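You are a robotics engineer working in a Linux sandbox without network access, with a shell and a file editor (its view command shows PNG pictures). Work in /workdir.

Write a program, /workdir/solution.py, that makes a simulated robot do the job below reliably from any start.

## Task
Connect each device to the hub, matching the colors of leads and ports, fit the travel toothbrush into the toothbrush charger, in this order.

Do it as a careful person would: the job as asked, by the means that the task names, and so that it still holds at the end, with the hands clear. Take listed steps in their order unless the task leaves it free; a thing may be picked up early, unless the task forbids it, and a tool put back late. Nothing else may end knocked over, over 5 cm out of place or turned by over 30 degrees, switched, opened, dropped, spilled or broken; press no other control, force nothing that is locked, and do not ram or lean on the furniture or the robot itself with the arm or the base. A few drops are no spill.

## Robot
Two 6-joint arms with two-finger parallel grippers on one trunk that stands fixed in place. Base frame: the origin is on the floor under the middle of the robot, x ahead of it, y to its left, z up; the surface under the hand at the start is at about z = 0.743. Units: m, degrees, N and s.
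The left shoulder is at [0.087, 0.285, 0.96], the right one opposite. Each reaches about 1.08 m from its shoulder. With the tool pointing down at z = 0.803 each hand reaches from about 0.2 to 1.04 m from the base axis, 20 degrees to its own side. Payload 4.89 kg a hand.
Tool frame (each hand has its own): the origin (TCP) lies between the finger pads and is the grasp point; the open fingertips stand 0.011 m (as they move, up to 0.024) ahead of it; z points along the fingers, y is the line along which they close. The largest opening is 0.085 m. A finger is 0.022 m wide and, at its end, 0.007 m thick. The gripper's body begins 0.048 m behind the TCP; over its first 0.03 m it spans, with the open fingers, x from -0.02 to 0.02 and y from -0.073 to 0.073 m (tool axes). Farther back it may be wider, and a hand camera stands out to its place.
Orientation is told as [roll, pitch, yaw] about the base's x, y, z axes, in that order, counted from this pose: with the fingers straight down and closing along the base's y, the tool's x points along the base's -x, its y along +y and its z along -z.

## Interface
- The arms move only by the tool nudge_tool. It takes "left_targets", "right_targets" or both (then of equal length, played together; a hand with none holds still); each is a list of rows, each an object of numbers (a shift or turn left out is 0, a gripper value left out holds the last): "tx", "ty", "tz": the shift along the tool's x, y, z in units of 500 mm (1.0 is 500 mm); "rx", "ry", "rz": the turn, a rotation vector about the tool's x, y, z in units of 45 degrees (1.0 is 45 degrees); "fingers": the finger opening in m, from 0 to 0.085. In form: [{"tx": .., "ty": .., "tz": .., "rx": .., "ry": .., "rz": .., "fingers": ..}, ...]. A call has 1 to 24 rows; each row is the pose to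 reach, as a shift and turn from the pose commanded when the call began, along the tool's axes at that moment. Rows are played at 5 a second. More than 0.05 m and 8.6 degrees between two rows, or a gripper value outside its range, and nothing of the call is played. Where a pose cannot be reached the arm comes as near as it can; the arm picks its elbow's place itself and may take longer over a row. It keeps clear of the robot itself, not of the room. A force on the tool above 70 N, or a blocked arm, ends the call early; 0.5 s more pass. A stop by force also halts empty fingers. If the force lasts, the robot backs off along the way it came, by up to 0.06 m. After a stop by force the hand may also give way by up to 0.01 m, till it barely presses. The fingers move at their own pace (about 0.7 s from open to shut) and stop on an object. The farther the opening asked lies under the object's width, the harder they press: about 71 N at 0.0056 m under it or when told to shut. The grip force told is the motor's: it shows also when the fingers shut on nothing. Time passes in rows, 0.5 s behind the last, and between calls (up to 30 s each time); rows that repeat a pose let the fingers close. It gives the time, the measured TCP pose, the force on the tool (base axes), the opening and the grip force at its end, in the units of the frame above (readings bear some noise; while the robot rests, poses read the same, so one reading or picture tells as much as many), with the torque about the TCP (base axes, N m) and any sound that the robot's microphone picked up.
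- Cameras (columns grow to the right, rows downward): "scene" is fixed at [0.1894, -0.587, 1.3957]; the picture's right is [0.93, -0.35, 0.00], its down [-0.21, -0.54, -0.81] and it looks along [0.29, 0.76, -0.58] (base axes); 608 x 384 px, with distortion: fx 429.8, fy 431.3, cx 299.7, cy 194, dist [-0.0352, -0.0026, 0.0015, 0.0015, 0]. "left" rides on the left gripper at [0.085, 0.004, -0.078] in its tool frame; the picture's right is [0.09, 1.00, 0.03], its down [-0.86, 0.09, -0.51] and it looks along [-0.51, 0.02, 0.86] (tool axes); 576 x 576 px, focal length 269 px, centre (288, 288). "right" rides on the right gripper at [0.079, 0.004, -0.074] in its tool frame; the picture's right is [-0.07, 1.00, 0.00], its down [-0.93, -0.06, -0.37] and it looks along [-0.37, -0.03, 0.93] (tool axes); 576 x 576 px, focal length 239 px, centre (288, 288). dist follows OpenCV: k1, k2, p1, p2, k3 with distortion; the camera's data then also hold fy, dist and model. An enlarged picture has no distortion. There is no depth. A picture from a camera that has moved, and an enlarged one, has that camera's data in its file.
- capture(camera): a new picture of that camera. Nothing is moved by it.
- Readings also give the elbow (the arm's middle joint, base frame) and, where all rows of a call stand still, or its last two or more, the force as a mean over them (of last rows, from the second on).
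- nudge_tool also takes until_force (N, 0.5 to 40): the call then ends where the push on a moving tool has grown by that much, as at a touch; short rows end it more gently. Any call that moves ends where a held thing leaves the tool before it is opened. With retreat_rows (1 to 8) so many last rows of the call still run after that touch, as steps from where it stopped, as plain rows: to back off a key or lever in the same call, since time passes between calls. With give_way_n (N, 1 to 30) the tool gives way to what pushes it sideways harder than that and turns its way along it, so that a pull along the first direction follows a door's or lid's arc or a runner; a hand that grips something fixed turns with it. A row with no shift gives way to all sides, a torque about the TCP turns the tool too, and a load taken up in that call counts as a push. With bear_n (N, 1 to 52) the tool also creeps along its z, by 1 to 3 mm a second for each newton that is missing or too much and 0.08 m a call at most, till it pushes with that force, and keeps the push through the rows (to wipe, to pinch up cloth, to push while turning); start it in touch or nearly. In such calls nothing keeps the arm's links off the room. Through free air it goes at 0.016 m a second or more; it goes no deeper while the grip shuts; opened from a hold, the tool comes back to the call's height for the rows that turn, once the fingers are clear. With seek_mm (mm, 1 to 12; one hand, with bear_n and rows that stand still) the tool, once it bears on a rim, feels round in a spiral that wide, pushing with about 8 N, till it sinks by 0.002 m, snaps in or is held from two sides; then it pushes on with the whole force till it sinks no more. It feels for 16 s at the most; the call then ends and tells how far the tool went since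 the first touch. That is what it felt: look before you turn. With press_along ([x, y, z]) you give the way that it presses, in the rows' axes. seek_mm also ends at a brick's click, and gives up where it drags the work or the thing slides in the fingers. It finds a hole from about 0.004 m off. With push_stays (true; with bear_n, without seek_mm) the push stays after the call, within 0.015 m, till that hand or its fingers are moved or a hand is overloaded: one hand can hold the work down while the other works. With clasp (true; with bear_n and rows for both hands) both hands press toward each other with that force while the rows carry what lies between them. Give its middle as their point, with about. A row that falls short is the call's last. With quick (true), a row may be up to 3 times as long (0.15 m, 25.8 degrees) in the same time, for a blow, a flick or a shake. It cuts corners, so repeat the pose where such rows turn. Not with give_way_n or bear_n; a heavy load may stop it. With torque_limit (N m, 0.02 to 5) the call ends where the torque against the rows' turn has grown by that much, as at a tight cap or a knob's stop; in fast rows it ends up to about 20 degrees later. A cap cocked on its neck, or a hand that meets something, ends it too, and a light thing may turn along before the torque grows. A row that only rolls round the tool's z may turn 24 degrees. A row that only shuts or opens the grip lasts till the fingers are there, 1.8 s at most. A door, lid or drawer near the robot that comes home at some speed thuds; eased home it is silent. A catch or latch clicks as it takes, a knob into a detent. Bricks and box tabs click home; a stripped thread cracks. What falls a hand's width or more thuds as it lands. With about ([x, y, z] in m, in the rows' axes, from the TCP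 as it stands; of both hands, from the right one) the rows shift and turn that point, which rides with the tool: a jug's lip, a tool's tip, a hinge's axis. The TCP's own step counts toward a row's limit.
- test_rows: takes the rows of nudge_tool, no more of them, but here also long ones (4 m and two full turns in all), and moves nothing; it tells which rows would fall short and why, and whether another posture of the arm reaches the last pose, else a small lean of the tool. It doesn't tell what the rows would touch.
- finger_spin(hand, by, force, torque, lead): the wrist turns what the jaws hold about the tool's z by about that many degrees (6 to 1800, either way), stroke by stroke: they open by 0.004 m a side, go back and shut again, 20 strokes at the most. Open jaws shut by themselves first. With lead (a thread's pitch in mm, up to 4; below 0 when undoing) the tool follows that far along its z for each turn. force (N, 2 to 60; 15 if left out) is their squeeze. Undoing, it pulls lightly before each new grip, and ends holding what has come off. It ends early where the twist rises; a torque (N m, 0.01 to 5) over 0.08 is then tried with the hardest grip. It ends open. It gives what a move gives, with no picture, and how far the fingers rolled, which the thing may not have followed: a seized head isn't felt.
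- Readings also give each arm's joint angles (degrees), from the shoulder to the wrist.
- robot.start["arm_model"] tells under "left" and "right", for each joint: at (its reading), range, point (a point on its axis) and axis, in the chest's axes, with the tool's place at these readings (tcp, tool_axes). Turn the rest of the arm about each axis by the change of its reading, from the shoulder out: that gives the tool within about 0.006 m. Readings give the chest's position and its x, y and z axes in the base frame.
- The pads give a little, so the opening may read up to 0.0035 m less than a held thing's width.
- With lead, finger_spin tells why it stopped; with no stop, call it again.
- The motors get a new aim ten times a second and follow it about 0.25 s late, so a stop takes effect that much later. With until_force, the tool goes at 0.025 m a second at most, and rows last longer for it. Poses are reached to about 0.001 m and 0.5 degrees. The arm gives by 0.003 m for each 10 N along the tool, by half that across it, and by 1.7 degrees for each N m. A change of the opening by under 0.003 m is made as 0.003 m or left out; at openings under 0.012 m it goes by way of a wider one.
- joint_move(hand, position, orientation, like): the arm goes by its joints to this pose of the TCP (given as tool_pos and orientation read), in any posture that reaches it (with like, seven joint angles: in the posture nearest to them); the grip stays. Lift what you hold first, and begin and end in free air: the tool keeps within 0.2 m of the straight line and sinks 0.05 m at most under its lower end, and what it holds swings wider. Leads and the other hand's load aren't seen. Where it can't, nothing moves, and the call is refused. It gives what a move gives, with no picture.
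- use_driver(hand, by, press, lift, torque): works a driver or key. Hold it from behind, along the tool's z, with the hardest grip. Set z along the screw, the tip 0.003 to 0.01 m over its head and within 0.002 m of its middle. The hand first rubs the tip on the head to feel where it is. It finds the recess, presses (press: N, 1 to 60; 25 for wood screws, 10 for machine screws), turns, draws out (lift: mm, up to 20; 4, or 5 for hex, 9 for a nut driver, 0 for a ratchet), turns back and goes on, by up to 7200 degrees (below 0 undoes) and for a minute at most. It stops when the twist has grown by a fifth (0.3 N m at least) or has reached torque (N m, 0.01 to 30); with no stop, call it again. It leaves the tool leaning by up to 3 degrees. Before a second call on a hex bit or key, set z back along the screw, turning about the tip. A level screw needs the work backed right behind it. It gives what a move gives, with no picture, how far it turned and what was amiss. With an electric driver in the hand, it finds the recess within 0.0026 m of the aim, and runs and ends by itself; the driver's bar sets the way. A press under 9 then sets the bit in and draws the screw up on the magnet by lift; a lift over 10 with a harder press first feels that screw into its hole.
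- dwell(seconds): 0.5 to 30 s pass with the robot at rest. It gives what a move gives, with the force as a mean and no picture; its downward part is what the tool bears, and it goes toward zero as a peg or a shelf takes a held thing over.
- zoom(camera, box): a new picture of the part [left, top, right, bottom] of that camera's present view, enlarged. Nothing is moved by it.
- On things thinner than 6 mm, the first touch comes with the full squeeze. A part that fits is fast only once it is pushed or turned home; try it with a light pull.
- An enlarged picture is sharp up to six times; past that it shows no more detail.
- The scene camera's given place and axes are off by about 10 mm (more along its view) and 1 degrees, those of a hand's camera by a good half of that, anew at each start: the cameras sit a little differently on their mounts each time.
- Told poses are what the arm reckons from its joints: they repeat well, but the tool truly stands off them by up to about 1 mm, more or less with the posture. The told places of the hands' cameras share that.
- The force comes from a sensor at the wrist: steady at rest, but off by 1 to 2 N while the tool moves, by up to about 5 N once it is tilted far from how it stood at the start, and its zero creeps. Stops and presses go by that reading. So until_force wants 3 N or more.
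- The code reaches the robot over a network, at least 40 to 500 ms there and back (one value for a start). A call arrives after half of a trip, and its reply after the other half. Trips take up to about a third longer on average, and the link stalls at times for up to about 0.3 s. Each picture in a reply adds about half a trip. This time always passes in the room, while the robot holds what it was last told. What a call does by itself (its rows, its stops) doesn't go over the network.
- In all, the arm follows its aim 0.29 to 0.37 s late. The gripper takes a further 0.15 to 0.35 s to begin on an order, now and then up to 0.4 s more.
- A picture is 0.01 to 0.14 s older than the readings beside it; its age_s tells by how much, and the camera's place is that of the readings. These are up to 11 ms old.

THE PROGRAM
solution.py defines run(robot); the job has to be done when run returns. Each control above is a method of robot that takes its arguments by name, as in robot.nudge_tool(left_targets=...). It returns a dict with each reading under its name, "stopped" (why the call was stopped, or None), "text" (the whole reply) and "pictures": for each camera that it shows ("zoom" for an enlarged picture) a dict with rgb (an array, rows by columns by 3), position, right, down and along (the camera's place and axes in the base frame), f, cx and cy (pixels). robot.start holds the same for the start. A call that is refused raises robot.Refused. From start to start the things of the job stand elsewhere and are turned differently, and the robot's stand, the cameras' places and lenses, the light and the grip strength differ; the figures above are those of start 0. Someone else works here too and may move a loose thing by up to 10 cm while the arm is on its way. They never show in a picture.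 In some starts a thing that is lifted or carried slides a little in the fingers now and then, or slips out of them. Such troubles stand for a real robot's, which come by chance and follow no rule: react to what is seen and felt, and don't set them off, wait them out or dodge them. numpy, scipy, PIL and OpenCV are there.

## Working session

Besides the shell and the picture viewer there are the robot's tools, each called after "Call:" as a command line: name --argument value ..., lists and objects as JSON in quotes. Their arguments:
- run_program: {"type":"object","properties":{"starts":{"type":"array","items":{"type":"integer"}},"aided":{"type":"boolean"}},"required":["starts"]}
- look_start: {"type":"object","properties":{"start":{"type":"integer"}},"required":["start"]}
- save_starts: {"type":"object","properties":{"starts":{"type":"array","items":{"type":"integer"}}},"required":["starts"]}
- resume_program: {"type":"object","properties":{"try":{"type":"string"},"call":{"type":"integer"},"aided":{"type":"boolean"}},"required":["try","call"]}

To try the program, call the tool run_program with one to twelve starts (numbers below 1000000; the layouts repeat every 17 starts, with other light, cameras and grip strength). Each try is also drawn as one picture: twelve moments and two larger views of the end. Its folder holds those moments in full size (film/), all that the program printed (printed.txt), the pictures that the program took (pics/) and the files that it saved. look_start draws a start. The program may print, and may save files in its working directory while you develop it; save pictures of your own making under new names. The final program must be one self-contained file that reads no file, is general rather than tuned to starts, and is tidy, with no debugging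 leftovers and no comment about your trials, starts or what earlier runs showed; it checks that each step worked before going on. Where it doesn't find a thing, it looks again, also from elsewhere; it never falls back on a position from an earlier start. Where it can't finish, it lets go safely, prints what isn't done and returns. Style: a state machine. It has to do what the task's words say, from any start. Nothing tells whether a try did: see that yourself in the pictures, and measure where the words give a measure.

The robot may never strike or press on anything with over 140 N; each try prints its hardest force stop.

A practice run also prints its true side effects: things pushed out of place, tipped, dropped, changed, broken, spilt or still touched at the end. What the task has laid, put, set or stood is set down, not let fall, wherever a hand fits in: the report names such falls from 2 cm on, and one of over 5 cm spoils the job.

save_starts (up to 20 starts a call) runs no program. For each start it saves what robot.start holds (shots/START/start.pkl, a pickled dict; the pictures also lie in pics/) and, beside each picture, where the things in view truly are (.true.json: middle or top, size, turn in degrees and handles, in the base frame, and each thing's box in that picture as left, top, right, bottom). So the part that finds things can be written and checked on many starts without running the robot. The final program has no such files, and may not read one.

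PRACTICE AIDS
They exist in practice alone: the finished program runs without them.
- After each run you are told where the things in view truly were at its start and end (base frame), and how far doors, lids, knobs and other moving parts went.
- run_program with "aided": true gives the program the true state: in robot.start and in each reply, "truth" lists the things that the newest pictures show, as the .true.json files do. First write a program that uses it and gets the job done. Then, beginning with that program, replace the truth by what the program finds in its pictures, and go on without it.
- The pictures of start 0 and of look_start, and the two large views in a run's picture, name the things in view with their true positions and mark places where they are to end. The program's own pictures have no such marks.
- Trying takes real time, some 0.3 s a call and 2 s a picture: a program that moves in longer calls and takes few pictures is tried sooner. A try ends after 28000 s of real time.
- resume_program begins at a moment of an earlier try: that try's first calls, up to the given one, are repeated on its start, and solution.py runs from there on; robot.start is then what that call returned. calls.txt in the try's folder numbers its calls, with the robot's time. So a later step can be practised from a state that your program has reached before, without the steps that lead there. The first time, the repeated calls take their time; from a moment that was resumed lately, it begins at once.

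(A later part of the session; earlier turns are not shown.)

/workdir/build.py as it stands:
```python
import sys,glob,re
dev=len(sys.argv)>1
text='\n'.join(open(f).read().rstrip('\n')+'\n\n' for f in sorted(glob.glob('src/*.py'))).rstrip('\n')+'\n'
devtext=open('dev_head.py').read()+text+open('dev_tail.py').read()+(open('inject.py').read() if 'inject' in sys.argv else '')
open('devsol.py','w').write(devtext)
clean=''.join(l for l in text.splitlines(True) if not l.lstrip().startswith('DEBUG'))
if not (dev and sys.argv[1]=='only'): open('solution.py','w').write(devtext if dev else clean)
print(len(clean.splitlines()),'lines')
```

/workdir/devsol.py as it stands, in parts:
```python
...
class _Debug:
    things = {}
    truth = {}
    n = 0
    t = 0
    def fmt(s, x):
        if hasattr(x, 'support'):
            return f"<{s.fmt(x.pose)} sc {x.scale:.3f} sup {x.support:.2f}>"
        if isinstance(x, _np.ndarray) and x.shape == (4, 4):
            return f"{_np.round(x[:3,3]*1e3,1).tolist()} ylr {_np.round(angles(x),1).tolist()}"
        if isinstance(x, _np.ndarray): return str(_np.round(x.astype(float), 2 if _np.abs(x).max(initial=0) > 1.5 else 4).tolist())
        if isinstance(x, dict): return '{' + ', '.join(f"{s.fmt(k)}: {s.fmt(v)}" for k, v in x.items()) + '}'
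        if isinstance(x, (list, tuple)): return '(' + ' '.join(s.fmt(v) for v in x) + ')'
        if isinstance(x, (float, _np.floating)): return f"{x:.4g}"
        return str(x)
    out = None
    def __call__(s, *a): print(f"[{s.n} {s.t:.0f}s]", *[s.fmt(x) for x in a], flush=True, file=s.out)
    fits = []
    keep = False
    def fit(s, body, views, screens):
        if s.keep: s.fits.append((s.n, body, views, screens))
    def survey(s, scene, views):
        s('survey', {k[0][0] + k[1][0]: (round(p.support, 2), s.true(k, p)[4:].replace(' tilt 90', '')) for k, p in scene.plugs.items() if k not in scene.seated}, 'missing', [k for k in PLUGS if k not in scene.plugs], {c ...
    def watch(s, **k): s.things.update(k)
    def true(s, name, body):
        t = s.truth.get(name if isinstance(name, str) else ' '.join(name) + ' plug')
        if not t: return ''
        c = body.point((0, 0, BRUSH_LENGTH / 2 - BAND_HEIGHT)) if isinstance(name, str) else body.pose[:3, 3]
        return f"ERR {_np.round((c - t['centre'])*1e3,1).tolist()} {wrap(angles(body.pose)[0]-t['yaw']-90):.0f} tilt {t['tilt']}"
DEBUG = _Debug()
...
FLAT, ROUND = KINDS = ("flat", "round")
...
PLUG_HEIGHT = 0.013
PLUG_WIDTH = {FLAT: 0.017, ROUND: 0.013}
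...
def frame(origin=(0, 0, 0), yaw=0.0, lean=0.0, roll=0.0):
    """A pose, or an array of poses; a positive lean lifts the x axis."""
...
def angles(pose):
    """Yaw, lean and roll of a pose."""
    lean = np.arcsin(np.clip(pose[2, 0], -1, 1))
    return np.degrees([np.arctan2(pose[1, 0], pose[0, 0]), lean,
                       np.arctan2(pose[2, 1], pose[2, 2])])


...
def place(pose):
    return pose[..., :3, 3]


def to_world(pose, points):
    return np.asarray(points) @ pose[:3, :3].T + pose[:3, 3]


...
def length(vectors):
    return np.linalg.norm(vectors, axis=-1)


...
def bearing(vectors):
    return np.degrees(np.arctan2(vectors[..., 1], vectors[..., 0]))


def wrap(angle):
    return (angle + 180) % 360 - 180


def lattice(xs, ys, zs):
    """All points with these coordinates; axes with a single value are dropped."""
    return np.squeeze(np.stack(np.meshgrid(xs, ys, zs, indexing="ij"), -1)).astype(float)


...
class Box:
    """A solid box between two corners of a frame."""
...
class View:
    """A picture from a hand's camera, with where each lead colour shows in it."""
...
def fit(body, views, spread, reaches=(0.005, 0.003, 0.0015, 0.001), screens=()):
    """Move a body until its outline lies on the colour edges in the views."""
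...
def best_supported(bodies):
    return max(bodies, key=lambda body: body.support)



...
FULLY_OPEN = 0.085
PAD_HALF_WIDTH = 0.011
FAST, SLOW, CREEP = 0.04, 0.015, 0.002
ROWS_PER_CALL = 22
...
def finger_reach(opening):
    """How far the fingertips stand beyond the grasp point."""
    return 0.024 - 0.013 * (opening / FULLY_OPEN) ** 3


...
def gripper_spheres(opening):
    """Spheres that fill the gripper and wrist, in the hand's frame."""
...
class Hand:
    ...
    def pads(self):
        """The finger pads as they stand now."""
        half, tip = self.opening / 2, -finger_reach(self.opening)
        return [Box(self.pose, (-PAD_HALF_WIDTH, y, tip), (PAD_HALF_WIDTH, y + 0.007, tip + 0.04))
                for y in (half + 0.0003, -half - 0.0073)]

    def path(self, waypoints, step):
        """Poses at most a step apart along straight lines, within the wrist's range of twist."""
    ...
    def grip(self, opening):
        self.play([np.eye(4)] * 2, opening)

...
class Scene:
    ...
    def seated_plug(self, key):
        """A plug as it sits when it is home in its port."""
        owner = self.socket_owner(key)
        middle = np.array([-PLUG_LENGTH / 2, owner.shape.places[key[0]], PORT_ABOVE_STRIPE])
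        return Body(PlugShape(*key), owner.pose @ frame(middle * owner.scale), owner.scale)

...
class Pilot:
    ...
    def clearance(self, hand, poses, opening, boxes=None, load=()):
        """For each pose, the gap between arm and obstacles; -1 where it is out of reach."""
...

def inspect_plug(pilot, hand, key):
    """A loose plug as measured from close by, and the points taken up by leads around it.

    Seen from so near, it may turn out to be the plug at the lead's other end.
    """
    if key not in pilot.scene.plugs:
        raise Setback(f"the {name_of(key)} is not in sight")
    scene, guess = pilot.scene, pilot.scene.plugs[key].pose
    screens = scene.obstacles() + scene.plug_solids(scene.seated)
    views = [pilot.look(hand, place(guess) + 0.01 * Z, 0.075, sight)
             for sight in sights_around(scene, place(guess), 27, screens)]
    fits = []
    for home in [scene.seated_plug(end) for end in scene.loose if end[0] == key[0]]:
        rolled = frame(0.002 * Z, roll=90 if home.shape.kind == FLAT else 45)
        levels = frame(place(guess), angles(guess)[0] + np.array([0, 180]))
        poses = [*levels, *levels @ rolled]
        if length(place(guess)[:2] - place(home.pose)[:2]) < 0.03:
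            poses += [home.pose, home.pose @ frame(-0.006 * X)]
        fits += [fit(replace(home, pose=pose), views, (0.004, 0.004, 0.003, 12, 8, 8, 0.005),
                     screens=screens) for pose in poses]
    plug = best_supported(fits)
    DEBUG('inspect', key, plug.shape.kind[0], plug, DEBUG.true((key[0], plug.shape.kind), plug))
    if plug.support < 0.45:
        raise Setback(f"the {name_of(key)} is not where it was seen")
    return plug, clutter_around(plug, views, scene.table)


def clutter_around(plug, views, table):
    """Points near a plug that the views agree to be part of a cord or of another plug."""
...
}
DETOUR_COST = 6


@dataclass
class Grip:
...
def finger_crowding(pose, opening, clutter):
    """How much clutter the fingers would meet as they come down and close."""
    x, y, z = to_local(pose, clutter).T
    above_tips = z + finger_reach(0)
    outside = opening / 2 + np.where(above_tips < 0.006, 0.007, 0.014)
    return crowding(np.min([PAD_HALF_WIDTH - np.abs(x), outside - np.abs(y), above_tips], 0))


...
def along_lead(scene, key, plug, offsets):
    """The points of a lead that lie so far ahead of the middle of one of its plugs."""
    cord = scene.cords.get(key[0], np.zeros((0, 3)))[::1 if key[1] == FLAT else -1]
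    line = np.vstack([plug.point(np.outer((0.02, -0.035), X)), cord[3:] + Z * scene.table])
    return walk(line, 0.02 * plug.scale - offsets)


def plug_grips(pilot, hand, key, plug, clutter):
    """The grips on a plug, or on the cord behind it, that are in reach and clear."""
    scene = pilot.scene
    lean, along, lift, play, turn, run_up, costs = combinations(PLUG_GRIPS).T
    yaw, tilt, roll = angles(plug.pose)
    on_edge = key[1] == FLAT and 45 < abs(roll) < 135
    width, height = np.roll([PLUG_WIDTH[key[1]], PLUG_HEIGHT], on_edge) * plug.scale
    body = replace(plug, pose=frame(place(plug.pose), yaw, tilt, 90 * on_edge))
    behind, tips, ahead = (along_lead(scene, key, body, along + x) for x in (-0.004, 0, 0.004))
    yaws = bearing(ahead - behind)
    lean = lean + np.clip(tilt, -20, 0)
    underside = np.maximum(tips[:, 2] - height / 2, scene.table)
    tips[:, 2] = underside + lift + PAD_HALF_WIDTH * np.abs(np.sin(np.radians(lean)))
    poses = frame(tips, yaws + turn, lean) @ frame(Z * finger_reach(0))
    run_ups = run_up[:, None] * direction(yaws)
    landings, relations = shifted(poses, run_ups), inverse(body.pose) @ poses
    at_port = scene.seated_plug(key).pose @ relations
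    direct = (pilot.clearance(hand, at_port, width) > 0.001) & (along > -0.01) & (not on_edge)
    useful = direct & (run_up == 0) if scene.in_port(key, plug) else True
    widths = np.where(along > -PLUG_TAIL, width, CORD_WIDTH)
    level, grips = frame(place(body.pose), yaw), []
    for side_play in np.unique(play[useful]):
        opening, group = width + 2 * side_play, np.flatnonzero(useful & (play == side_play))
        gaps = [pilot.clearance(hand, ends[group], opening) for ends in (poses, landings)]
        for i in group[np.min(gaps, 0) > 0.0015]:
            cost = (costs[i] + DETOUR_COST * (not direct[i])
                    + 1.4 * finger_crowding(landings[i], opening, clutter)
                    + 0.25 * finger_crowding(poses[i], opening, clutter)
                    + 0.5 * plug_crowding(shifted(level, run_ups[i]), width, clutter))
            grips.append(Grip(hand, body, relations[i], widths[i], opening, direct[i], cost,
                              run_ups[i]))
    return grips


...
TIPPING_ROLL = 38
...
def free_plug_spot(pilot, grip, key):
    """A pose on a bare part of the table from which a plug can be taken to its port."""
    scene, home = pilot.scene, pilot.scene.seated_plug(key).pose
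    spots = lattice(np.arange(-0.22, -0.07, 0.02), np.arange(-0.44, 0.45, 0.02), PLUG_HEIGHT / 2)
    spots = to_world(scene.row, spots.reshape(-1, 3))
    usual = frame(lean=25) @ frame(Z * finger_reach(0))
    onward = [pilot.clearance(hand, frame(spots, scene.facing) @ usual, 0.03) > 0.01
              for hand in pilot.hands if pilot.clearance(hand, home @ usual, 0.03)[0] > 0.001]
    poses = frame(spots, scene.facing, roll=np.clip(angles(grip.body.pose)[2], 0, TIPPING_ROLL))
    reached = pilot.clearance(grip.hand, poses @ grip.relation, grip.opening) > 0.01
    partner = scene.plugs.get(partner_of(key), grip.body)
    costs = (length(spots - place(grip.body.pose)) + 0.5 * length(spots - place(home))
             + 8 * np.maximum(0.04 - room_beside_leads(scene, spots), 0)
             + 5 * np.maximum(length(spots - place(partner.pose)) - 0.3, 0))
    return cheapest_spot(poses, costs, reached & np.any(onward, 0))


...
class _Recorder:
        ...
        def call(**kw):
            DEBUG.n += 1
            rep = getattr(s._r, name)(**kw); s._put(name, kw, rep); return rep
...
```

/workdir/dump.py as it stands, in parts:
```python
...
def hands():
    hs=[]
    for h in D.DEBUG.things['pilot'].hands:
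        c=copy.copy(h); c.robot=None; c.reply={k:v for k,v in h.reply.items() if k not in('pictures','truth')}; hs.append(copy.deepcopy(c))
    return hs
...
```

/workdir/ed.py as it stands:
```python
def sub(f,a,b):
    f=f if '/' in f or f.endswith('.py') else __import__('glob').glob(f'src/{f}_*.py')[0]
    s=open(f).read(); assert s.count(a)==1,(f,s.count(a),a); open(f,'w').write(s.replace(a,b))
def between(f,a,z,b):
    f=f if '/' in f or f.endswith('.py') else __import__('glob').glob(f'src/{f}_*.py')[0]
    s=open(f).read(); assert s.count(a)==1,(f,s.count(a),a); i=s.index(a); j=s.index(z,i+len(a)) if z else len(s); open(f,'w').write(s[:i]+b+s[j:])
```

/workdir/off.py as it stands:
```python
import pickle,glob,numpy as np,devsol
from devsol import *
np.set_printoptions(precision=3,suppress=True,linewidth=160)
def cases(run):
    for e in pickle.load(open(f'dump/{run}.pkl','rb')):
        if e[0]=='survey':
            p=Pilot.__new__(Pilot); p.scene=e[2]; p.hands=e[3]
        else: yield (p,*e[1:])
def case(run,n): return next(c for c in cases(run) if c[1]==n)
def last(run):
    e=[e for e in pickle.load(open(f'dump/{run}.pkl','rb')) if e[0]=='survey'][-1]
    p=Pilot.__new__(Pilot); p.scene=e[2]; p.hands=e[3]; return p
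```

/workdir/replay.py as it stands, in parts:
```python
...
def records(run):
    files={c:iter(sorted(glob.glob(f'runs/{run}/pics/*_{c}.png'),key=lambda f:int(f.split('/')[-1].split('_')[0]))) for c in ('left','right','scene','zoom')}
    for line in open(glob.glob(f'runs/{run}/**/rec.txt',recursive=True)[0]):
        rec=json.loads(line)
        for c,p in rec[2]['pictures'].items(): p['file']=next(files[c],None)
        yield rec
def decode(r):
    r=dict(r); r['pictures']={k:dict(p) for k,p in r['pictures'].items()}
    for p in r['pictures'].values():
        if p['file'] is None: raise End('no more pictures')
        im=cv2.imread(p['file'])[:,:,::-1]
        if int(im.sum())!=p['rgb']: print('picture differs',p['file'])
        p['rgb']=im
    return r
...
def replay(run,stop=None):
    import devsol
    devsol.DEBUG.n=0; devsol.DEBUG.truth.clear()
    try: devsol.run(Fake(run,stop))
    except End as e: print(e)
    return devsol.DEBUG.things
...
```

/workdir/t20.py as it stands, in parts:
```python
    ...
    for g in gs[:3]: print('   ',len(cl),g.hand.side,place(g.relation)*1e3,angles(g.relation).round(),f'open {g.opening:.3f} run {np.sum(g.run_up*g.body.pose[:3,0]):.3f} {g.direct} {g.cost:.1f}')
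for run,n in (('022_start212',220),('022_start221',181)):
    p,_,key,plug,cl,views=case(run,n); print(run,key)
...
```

```bash
cd /workdir && ./lg 024_start212 0 999 'survey|brush|hover|across|pushed|regauge|== PICK' | cut -c1-150; ls runs/024_start212/pics | head -8
```

```text
[0] == FIND_HUB 
[17] inspect (blue flat) f <[632.2,3.5,749.3] [25.4,-0.3,99.9] sc 0.921 sup 0.90> ERR [1.2,-0.5,0.3] 0
[17] grip right [-10.1,20.0,0.0] [25.0,-0.0,-90.0] open 0.02397 run 0 direct False cost 6 gap 0.00699
[22] == LAY_PLUG (blue flat)
[22] carry route (17) gap 0.006039
[23]    >> stopped in row 9 (right hand): force
[24] !! SETBACK LAY_PLUG the thing was held up on its way
[25] == LAY_PLUG (blue flat)
[25] carry route (0) gap 0.01749
[29]    >> stopped in row 8 (right hand): force
[42] inspect (blue flat) f <[572.0,-126.5,749.2] [12.3,-3.8,90.3] sc 0.917 sup 0.83> ERR [1.0,-1.5,0.2] -90 tilt 86
[42] grip left [-10.0,19.4,-0.0] [25.0,0.0,-90.0] open 0.02392 run 0 direct False cost 8 gap 0.05747
[48] == LAY_PLUG (blue flat)
[48] carry route (0) gap 0.02324
[52]    >> stopped in row 8 (left hand): force
[65] inspect (blue flat) f <[520.0,88.7,749.3] [8.5,-1.2,13.5] sc 0.918 sup 0.70> ERR [1.0,-1.3,0.3] -179
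[65] grip right [-10.1,-0.0,21.7] [0.0,25.0,-0.0] open 0.0216 run 0 direct True cost 1 gap 0.1211
[70] closed 0.0197 for 0.0156 force [-0.6,-1.4,1.9] [-0.3,0.4,0.3] [-0.3,0.4,-0.0]
[71] !! SETBACK PICK_PLUG the fingers did not close on the thing alone
[89] inspect (blue flat) f <[519.5,88.7,749.3] [8.8,-1.0,13.8] sc 0.919 sup 0.70> ERR [0.5,-1.3,0.3] 180
[89] grip left [-10.1,-0.0,21.8] [0.0,25.0,-0.0] open 0.02162 run 0 direct True cost 3 gap 0.1024
[95] closed 0.0197 for 0.01562 force [0.7,-0.8,0.0] [-0.4,0.4,-0.3] [-0.1,0.1,0.4]
[96] !! SETBACK PICK_PLUG the fingers did not close on the thing alone
[115] inspect (blue flat) f <[519.1,88.3,748.5] [9.4,-1.7,13.5] sc 0.922 sup 0.68> ERR [1.1,-0.7,-0.5] -180
[115] grip right [-2.0,0.0,20.1] [0.0,5.0,-0.0] open 0.02768 run 0 direct True cost 2.446 gap 0.1133
[120] closed 0.0197 for 0.01568 force [-0.7,-0.7,1.4] [0.1,0.6,-0.1] [-0.1,0.3,0.3]
[121] !! SETBACK PICK_PLUG the fingers did not close on the thing alone
[139] inspect (blue flat) f <[518.6,88.1,749.1] [10.0,-1.7,12.9] sc 0.920 sup 0.68> ERR [0.6,-0.9,0.1] -180
[139] grip left [-2.0,0.0,20.1] [0.0,5.0,-0.0] open 0.02764 run 0 direct True cost 4.513 gap 0.114
[145] closed 0.0192 for 0.01564 force [-0.4,0.5,-0.5] [-0.7,-0.1,-0.2] [0.1,0.0,-0.2]
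[146] !! SETBACK PICK_PLUG the fingers did not close on the thing alone
[159] !! SETBACK PICK_PLUG the orange flat plug is not in sight
[176] inspect (orange flat) f <[318.6,97.6,747.5] [-74.6,0.0,0.0] sc 0.926 sup 0.00> ERR [-2.4,-103.4,148.5] 176 tilt 12
[176] !! SETBACK PICK_PLUG the orange flat plug is not where it was seen
[193] inspect (blue flat) f <[518.3,87.2,748.7] [10.8,-2.0,13.1] sc 0.920 sup 0.68> ERR [1.3,-0.8,-0.3] -179
[193] grip right [-10.1,0.0,21.6] [0.0,25.0,-0.0] open 0.02764 run 0.03598 direct True cost 2.902 gap 0.09356
[199] closed 0.0197 for 0.01564 force [-0.2,-1.1,1.1] [0.1,-0.4,0.2] [0.3,-0.1,0.2]
[200] !! SETBACK PICK_PLUG the fingers did not close on the thing alone
[212] !! SETBACK PICK_PLUG the orange flat plug is not in sight
[229] inspect (blue flat) f <[518.3,86.7,749.5] [11.0,-1.4,13.1] sc 0.919 sup 0.68> ERR [1.3,-1.3,0.5] -180
[229] grip left [-10.1,0.0,21.7] [-0.0,25.0,0.0] open 0.02762 run -0.03399 direct True cost 4.445 gap 0.08782
[236] closed 0 for 0.01562 force [-0.4,-0.5,0.1] [-0.3,0.1,0.3] [0.1,0.0,0.1]
[237] !! SETBACK PICK_PLUG the fingers did not close on the thing alone
[250] == HAUL_LEAD 
[261] cord piece [-0.3,-3.5,10.1] [1.3,-4.5,0.1] <[397.6,200.1,754.9] [-174.6,-4.5,0.1] sc 0.899 sup 0.79>
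[261] grip left [-1.3,0.0,16.0] [-180.0,-4.5,0.1] open 0.018 run 0 direct False cost 0.2294 gap 0.08521
[266] carry route (0) gap 0.0838
[271]    >> stopped in row 10 (left hand): force
[284] inspect (orange flat) f <[493.7,117.9,746.6] [-60.3,-0.2,1.1] sc 0.925 sup 0.92> ERR [0.7,-1.1,0.6] 180
[284] grip right [-10.1,0.0,22.1] [0.0,25.0,-0.0] open 0.02773 run 0 direct True cost 0 gap 0.1099
[289] carry route (0) gap 0.01946
[296]    >> stopped in row 12 (right hand): force
[297]    >> heard: snap
[303] port (orange flat) [0.0,-0.2,-0.0] [0.1,0.6,-0.1] 0.84 home ERR [0.6,-0.9,0.9] -180 tilt 91
[314] inspect (blue flat) f <[543.7,84.1,749.3] [5.2,-0.9,15.0] sc 0.923 sup 0.67> ERR [0.7,-0.9,0.3] -180
[314] grip right [-10.1,0.0,21.7] [-0.0,25.0,0.0] open 0.0277 run -0.034 direct True cost 2.844 gap 0.1162
[320] closed 0 for 0.0157 force [-1.5,-1.9,1.3] [0.2,0.1,0.1] [0.0,0.1,0.0]
[321] !! SETBACK PICK_PLUG the fingers did not close on the thing alone
[339] inspect (blue flat) f <[568.2,91.0,752.8] [-23.8,5.5,86.0] sc 0.924 sup 0.41> ERR [0.2,0.0,-2.2] 139 tilt 55
[339] !! SETBACK PICK_PLUG the blue flat plug is not where it was seen
[350] == FINISH 
[350] cpu 92.26
479_zoom.json
479_zoom.png
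480_left.json
480_left.png
481_right.json
481_right.png
483_zoom.json
483_zoom.png
```

```bash
cd /workdir && cat > pq.py <<'E'
# pq.py RUN offset cols size call...
import sys,cv2,numpy as np,os
run,off,cols,size=sys.argv[1],*map(int,sys.argv[2:5]); ims=[]
for a in sys.argv[5:]:
    r=list(map(int,a.split('-')))
    for i in range(r[0],r[-1]+1):
        f=f'runs/{run}/pics/{i+off:03d}_zoom.png'
        if os.path.exists(f):
            im=cv2.resize(cv2.imread(f),(size,size),interpolation=cv2.INTER_AREA); cv2.putText(im,str(i),(3,16),0,0.6,(0,255,255),2); ims.append(im)
while len(ims)%cols: ims.append(ims[0]*0)
cv2.imwrite('v/t.png',np.vstack([np.hstack(ims[k:k+cols]) for k in range(0,len(ims),cols)]))
E
python3 pq.py 024_start212 481 4 420 15 33 40 56 61-69 225-229 305 335-337
```

```text
(no output)
```

View /workdir/v/t.png

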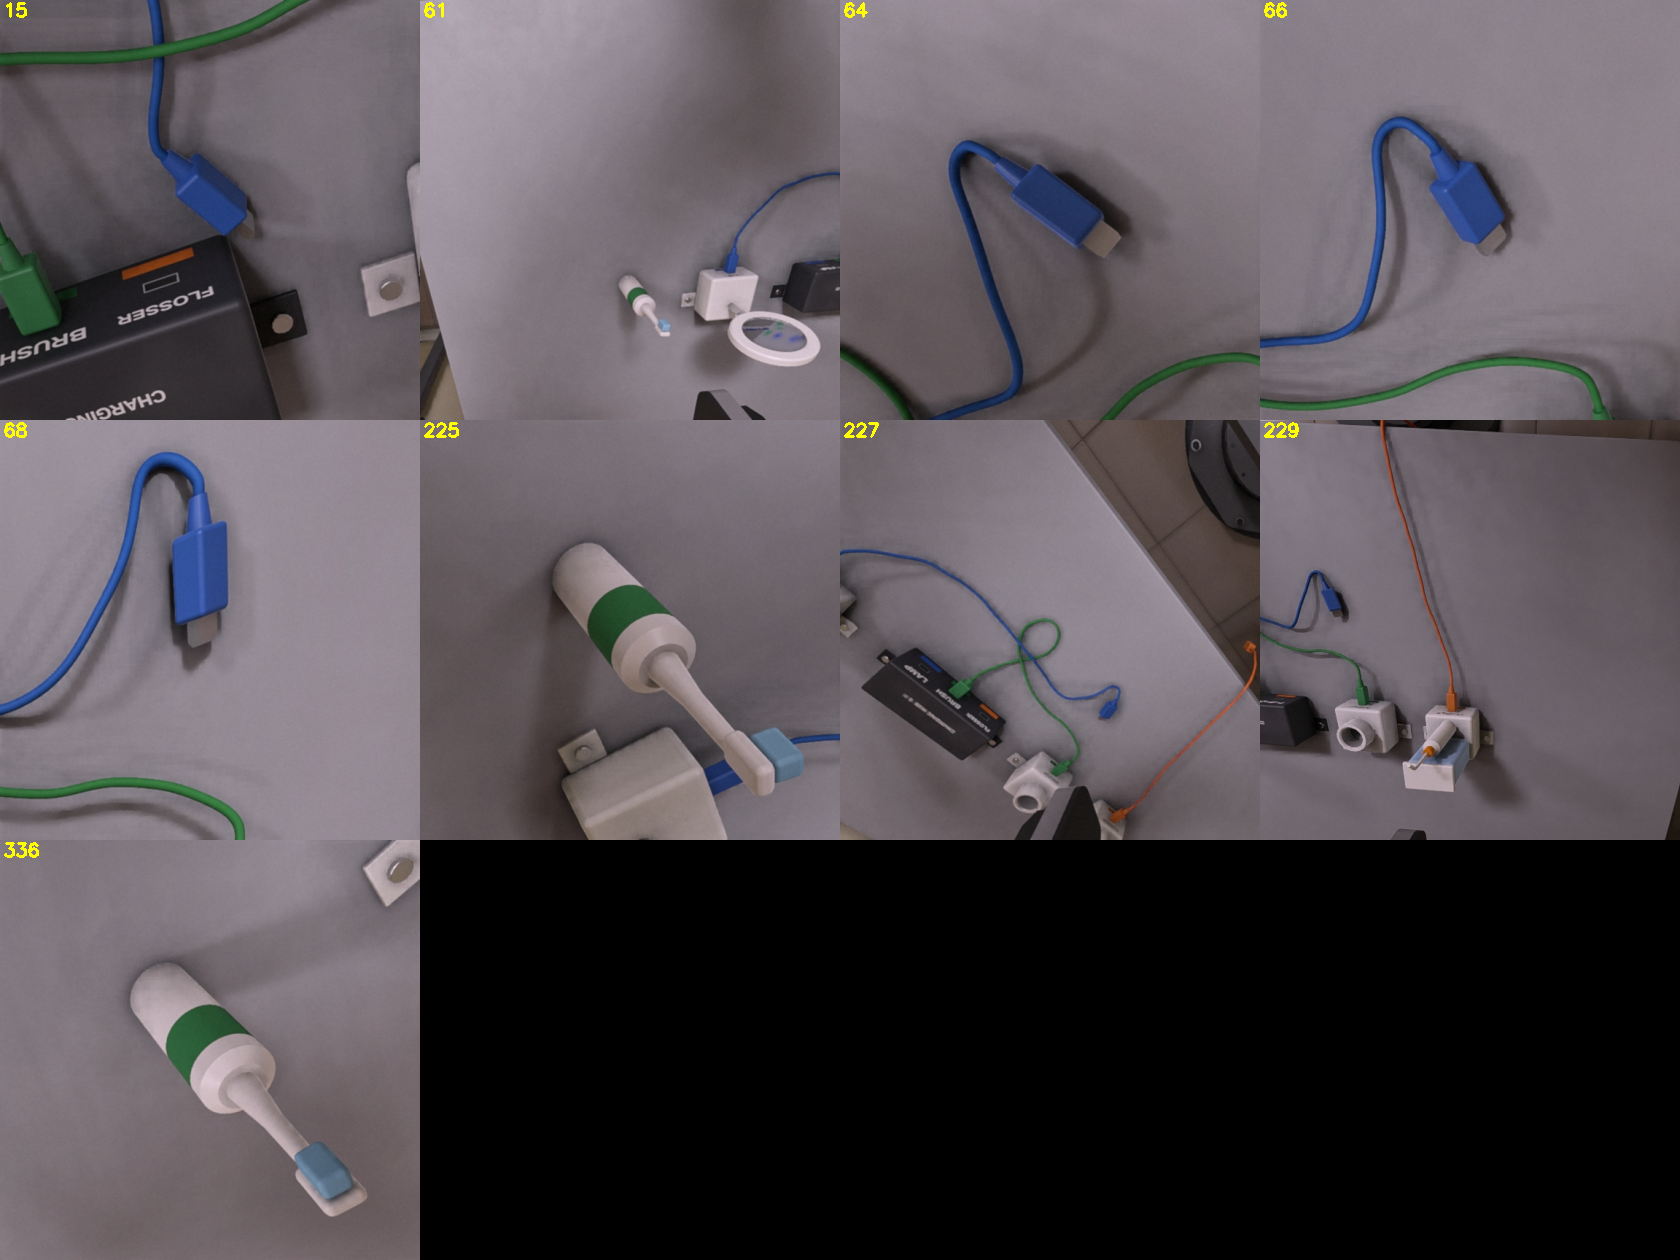

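```bash
cd /workdir && mv runs/024_start212/pics/479_zoom.png runs/024_start212/pics/479_z.png; cat > t21.py <<'E'
from off import *
import replay,os
DEBUG.out=open(os.devnull,'w')
p=last('022_start212'); s=p.scene; R=list(replay.records('024_start212'))
def views(a,b):
    out=[]
    for n,kw,r in R[a:b+1]:
        if n=='zoom': out.append(View(p.hands[kw['camera']=='right'],replay.decode(r)['pictures']['zoom']))
    return out
for (a,b),pos,yaw in (((60,65),(.520,.0887,.749),8),((309,314),(.5437,.084,.749),5),((334,339),(.568,.091,.749),-24),((334,339),(.568,.091,.749),156)):
    v=views(a,b)
    print([DEBUG.fmt(fit(replace(s.seated_plug(('blue',FLAT)),pose=frame(pos,yaw,0,roll)),v,(0.004,0.004,0.003,12,8,8,0.005)))[-42:] for roll in (0,45,90,135)])
E
python3 t21.py; python3 pq.py 024_start212 484 4 420 56 232-236 305 330 335-339
```

```text
['] ylr [8.5, -1.2, 13.5] sc 0.918 sup 0.70>', '] ylr [8.3, -0.4, 40.3] sc 0.916 sup 0.84>', '] ylr [8.6, -0.2, 89.5] sc 0.928 sup 0.59>', ' ylr [8.2, -0.1, 150.8] sc 0.918 sup 0.90>']
['] ylr [5.2, -0.9, 15.0] sc 0.923 sup 0.67>', '] ylr [5.0, -0.4, 39.9] sc 0.917 sup 0.83>', '] ylr [5.1, -0.4, 87.8] sc 0.929 sup 0.60>', '] ylr [4.9, 0.2, 150.1] sc 0.917 sup 0.90>']
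['ylr [-21.1, -1.2, 17.2] sc 0.926 sup 0.32>', 'ylr [-18.3, -7.0, 28.7] sc 0.929 sup 0.34>', ' ylr [-23.8, 5.5, 86.1] sc 0.925 sup 0.41>', 'lr [-19.2, -4.9, 139.7] sc 0.929 sup 0.37>']
['ylr [161.1, 6.1, -16.4] sc 0.922 sup 0.28>', 'ylr [163.7, 12.3, 39.8] sc 0.923 sup 0.35>', 'ylr [154.2, -9.6, 95.3] sc 0.924 sup 0.34>', 'lr [165.7, 15.7, 149.4] sc 0.921 sup 0.31>']
```

View /workdir/v/t.png

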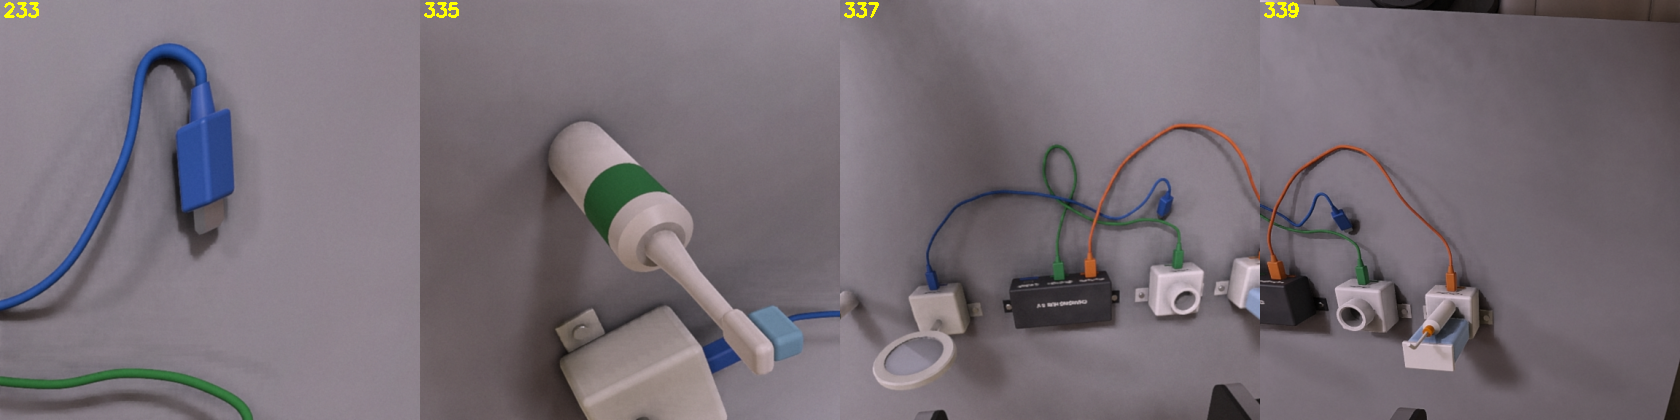

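```bash
cd /workdir && cat > e.py <<'E'
from ed import *
sub('6','def inspect_plug(pilot','''def fit_loose_plug(homes, guess, views, screens):
    """That one of these plugs which best explains the views, in its port or lying in any way."""
    def fitted(home, poses):
        return [fit(replace(home, pose=pose), views, (0.004, 0.004, 0.003, 12, 8, 8, 0.005),
                    screens=screens) for pose in poses]

    yaws, _, rolls = lattice((0, 180), 0, (0, 40, 90, -40)).reshape(-1, 3).T
    fits = []
    for home in homes:
        if length(place(guess)[:2] - place(home.pose)[:2]) < 0.03:
            fits += fitted(home, home.pose @ frame([0 * X, -0.006 * X]))
    for lean, rise in ((0, 0), (-30, 0.006), (30, 0.006), (0, 0.016)):
        middles = place(guess) + np.outer(rise + 0.002 * (rolls != 0), Z)
        for home in homes:
            fits += fitted(home, frame(middles, angles(guess)[0] + yaws, lean, rolls))
        if best_supported(fits).support > 0.75:
            break
    return max(fits, key=lambda plug: plug.support - abs(wrap(4 * angles(plug.pose)[2])) / 3000)


def inspect_plug(pilot''')
between('6','''    fits = []
    for home in [scene.seated_plug''',"    DEBUG('inspect'",'''    homes = [scene.seated_plug(end) for end in scene.loose if end[0] == key[0]]
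    plug = fit_loose_plug(homes, guess, views, screens)
''')
between('8','''    on_edge = key[1] == FLAT and''','''    run_ups = run_up[:, None]''','''    askew = wrap(4 * roll) / 4
    on_edge = round(wrap(2 * roll) / 180) if key[1] == FLAT else 0
    roll = np.clip(askew, -MOST_GRIP_ROLL, MOST_GRIP_ROLL) * (abs(askew) > SQUARED_ROLL)
    squared = abs(askew - roll) <= SQUARED_ROLL
    width, height = np.roll([PLUG_WIDTH[key[1]], PLUG_HEIGHT], on_edge) * plug.scale
    width += 0 if squared else 0.0032
    body = replace(plug, pose=frame(place(plug.pose), yaw, tilt, 90 * on_edge + roll))
    behind, spots, ahead = (along_lead(scene, key, body, along + x) for x in (-0.004, 0, 0.004))
    yaws = bearing(ahead - behind)
    lean = lean + np.clip(tilt, -20, 0)
    dip = (width / 2 + play + PAD_THICKNESS) * abs(np.sin(np.radians(roll)))
    tips = (np.maximum(-height / 2, scene.table + dip - spots[:, 2]) + lift
            + PAD_HALF_WIDTH * np.abs(np.sin(np.radians(lean))))
    poses = (frame(spots, yaws, roll=roll) @ frame(np.outer(tips, Z), turn, lean)
             @ frame(Z * finger_reach(0)))
''')
sub('8','''    direct = (pilot.clearance(hand, at_port, width) > 0.001) & (along > -0.01) & (not on_edge)
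''','''    direct = (pilot.clearance(hand, at_port, width) > 0.001) & (along > -0.01)
    direct &= squared and not on_edge
''')
sub('8','DETOUR_COST = 6\n','''DETOUR_COST = 6
# A twisted cord may hold its plug askew; the closing fingers square up a small roll.
MOST_GRIP_ROLL, SQUARED_ROLL = 24, 8
''')
sub('8','roll=np.clip(angles(grip.body.pose)[2], 0, TIPPING_ROLL))','roll=TIPPING_ROLL * round(angles(grip.body.pose)[2] / 90))')
sub('3','PAD_HALF_WIDTH = 0.011\n','PAD_HALF_WIDTH, PAD_THICKNESS = 0.011, 0.007\n')
sub('3','''        return [Box(self.pose, (-PAD_HALF_WIDTH, y, tip), (PAD_HALF_WIDTH, y + 0.007, tip + 0.04))
                for y in (half + 0.0003, -half - 0.0073)]''','''        return [Box(self.pose, (-PAD_HALF_WIDTH, y, tip),
                    (PAD_HALF_WIDTH, y + PAD_THICKNESS, tip + 0.04))
                for y in (half, -half - PAD_THICKNESS)]''')
sub('3','half, tip = self.opening / 2, -finger_reach(self.opening)','half, tip = self.opening / 2 + 0.0003, -finger_reach(self.opening)')
sub('8','np.where(above_tips < 0.006, 0.007, 0.014)','PAD_THICKNESS * np.where(above_tips < 0.006, 1, 2)')
E
python3 e.py && python3 build.py dev inject && cat >> t21.py <<'E'
    import time; t=time.time(); plug=fit_loose_plug([s.seated_plug(('blue',FLAT))],frame((*pos[:2],s.table+0.0065),yaw),v,[]); print(DEBUG.fmt(plug),time.time()-t)
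    gs=sorted([g for h in p.hands for g in plug_grips(p,h,('blue',FLAT),plug,clutter_around(plug,v,s.table))],key=lambda g:g.cost)
    for g in gs[:2]: print('   ',g.hand.side,DEBUG.fmt(g.relation),DEBUG.fmt(g.pose),g.opening,g.direct,g.cost, (to_world(g.pose,gripper_spheres(g.opening)[:,:3])[:,2]-gripper_spheres(g.opening)[:,3]).min()-s.table)
E
sed -i '/^    print(\[DEBUG.fmt(fit/d' t21.py; python3 t21.py
```

```text
2337 lines
<[520.3, 88.7, 749.7] ylr [8.2, 0.0, -29.2] sc 0.918 sup 0.90> 0.22626233100891113
    left [-10.1, -0.0, 27.5] ylr [0.0, 25.0, 0.0] [508.7, 98.3, 774.8] ylr [19.0, 22.7, -26.2] 0.02760989743876823 True 0.0 0.0038860084712185605
    right [-10.1, -0.0, 27.5] ylr [0.0, 25.0, 0.0] [508.7, 98.3, 774.8] ylr [19.0, 22.7, -26.2] 0.02760989743876823 True 0.0 0.0038860084712185605
<[544.0, 84.1, 749.6] ylr [5.0, -0.4, -30.0] sc 0.917 sup 0.90> 0.24967265129089355
    left [-10.2, 0.0, 27.5] ylr [-0.2, 25.0, 0.0] [533.0, 94.4, 774.8] ylr [15.5, 22.4, -26.1] 0.027594615323462586 True 0.0 0.0038668368267118503
    right [-10.2, 0.0, 27.5] ylr [-0.2, 25.0, 0.0] [533.0, 94.4, 774.8] ylr [15.5, 22.4, -26.1] 0.027594615323462586 True 0.0 0.0038668368267118503
<[568.6, 89.7, 756.0] ylr [-3.7, -34.9, -33.8] sc 0.917 sup 0.93> 0.46979451179504395
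    left [-12.4, 1.8, 16.3] ylr [-16.3, 36.5, 4.8] [567.1, 98.1, 774.6] ylr [-1.6, 4.6, -24.1] 0.02479322262803365 False 11.093626932298886 0.0048744615103670785
    right [-12.4, 1.8, 16.3] ylr [-16.3, 36.5, 4.8] [567.1, 98.1, 774.6] ylr [-1.6, 4.6, -24.1] 0.02479322262803365 False 11.093626932298886 0.0048744615103670785
<[568.6, 89.7, 756.0] ylr [-3.7, -34.9, -33.8] sc 0.917 sup 0.93> 0.4726293087005615
    left [-12.4, 1.8, 16.3] ylr [-16.3, 36.5, 4.8] [567.1, 98.1, 774.6] ylr [-1.6, 4.6, -24.1] 0.024793222628400093 False 11.093626932113548 0.004874461510962269
    right [-12.4, 1.8, 16.3] ylr [-16.3, 36.5, 4.8] [567.1, 98.1, 774.6] ylr [-1.6, 4.6, -24.1] 0.024793222628400093 False 11.093626932113548 0.004874461510962269
```

```bash
cd /workdir && cat > e.py <<'E'
from ed import *
sub('8','''            cost = (costs[i] + DETOUR_COST * (not direct[i])
''','''            cost = (costs[i] + DETOUR_COST * (not direct[i]) + 1e3 * max(tips[i] - 0.003, 0)
''')
E
python3 e.py && python3 build.py dev inject && python3 t21.py | head -3; cp devsol.py runs/devsol_025.py
```

```text
2337 lines
<[520.3, 88.7, 749.7] ylr [8.2, 0.0, -29.2] sc 0.918 sup 0.90> 0.2255241870880127
    left [-6.2, -0.0, 27.1] ylr [0.0, 15.0, 0.0] [512.6, 98.7, 774.5] ylr [14.5, 13.7, -24.7] 0.02760989743876823 True 1.9355808942444712 0.0035961989502140135
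    right [-6.2, -0.0, 27.1] ylr [0.0, 15.0, 0.0] [512.6, 98.7, 774.5] ylr [14.5, 13.7, -24.7] 0.02760989743876823 True 1.9355808942444712 0.0035961989502140135
```

Call:
resume_program --try "022_start212" --call 423 --aided true

```text
start 212: the program ran to its end; ended at 1788 s after 227 calls; force stops 0; side effects: none; picture: runs/025_start212/film.png
truly, at the start (base frame, m): green lead middle [0.446, 0.148, 0.743]; green flat plug middle [0.571, 0.222, 0.746], turned -106.0 degrees; green round plug middle [0.547, 0.029, 0.746], turned -105.0 degrees; orange lead middle [0.316, -0.275, 0.736]; orange flat plug middle [0.354, -0.125, 0.746], turned -86.0 degrees; orange round plug middle [0.467, -0.414, 0.746], turned -118.0 degrees; blue lead middle [0.465, 0.037, 0.742]; blue flat plug middle [0.579, 0.125, 0.746], turned -106.0 degrees; blue round plug middle [0.562, -0.106, 0.746], turned -111.0 degrees; travel toothbrush middle [0.537, -0.35, 0.825], turned -104.0 degrees; toothbrush charger top [0.691, 0.102, 0.786], turned -95.0 degrees
truly, at the end (base frame, m): green lead middle [0.554, -0.016, 0.752]; green flat plug middle [0.631, -0.068, 0.764], turned -95.0 degrees; green round plug middle [0.644, 0.106, 0.765], turned -94.0 degrees; orange lead middle [0.539, 0.112, 0.758]; orange flat plug middle [0.635, -0.022, 0.764], turned 85.0 degrees; orange round plug middle [0.655, 0.236, 0.765], turned -95.0 degrees; blue lead middle [0.534, -0.126, 0.756]; blue flat plug middle [0.627, -0.114, 0.764], turned -95.0 degrees; blue round plug middle [0.613, -0.252, 0.765], turned -95.0 degrees; travel toothbrush middle [0.692, 0.103, 0.871], turned -105.0 degrees; toothbrush charger top [0.691, 0.102, 0.786], turned -95.0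 degrees
LAY_PLUG: the thing was held up on its way
PICK_PLUG: the orange flat plug is not in sight
PICK_PLUG: the orange flat plug is not where it was seen
PICK_PLUG: the orange flat plug is not where it was seen
```

```bash
cd /workdir && ./lg 025_start212 0 110 'survey|brush|hover|across|== PICK' | cut -c1-150
```

```text
[0] == FIND_HUB 
[17] inspect (blue flat) f <[632.1,3.3,749.4] [25.4,-0.2,99.8] sc 0.919 sup 0.92> ERR [1.1,-0.7,0.4] 0
[17] grip right [-13.1,-22.5,-0.0] [-25.0,0.0,90.0] open 0.02395 run 0 direct False cost 6.5 gap 0.007932
[22] == LAY_PLUG (blue flat)
[22] carry route (5) gap 0.00552
[23]    >> stopped in row 9 (right hand): force
[24] !! SETBACK LAY_PLUG the thing was held up on its way
[25] == LAY_PLUG (blue flat)
[25] carry route (0) gap 0.02069
[29]    >> stopped in row 10 (right hand): force
[42] inspect (blue flat) f <[556.5,-182.1,746.4] [-18.9,0.1,2.8] sc 0.920 sup 0.90> ERR [1.5,-1.1,0.4] 0
[42] grip right [-10.1,-0.0,22.4] [0.0,24.9,0.0] open 0.02764 run 0 direct True cost 0 gap 0.07554
[47] carry route (0) gap 0.01966
[51] regauge [1.1,-0.5,-0.0] [0.1,0.9,0.5] 0.8014
[53]    >> stopped in row 11 (right hand): force
[54]    >> heard: snap
[54]    pushed [1.2288,-0.134,-0.1415] [-18.7,-3.9,4.8]
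[55]    pushed [2.81,-0.24,-0.86] [-24.9,-1.2,2.7]
[56]    pushed [2.66,-0.15,-1.09] [-4.3,-3.5,-0.5]
[60] port (blue flat) [-0.0,-0.2,-0.1] [-0.0,1.0,-0.2] 0.9103 home ERR [0.6,-1.2,0.9] 0 tilt 91
[65] !! SETBACK PICK_PLUG the orange flat plug is not in sight
[82] inspect (orange flat) f <[319.0,97.8,763.5] [-75.0,0.0,0.0] sc 0.926 sup 0.00> ERR [-2.0,-103.2,164.5] 176 tilt 12
[82] !! SETBACK PICK_PLUG the orange flat plug is not where it was seen
[100] inspect (orange flat) f <[334.2,201.4,747.9] [176.6,33.5,4.9] sc 0.926 sup 0.16> ERR [13.2,0.4,148.9] 68 tilt 12
[100] !! SETBACK PICK_PLUG the orange flat plug is not where it was seen
```

```bash
cd /workdir && python3 build.py dev && cp devsol.py runs/devsol_026.py
```

```text
2337 lines
```

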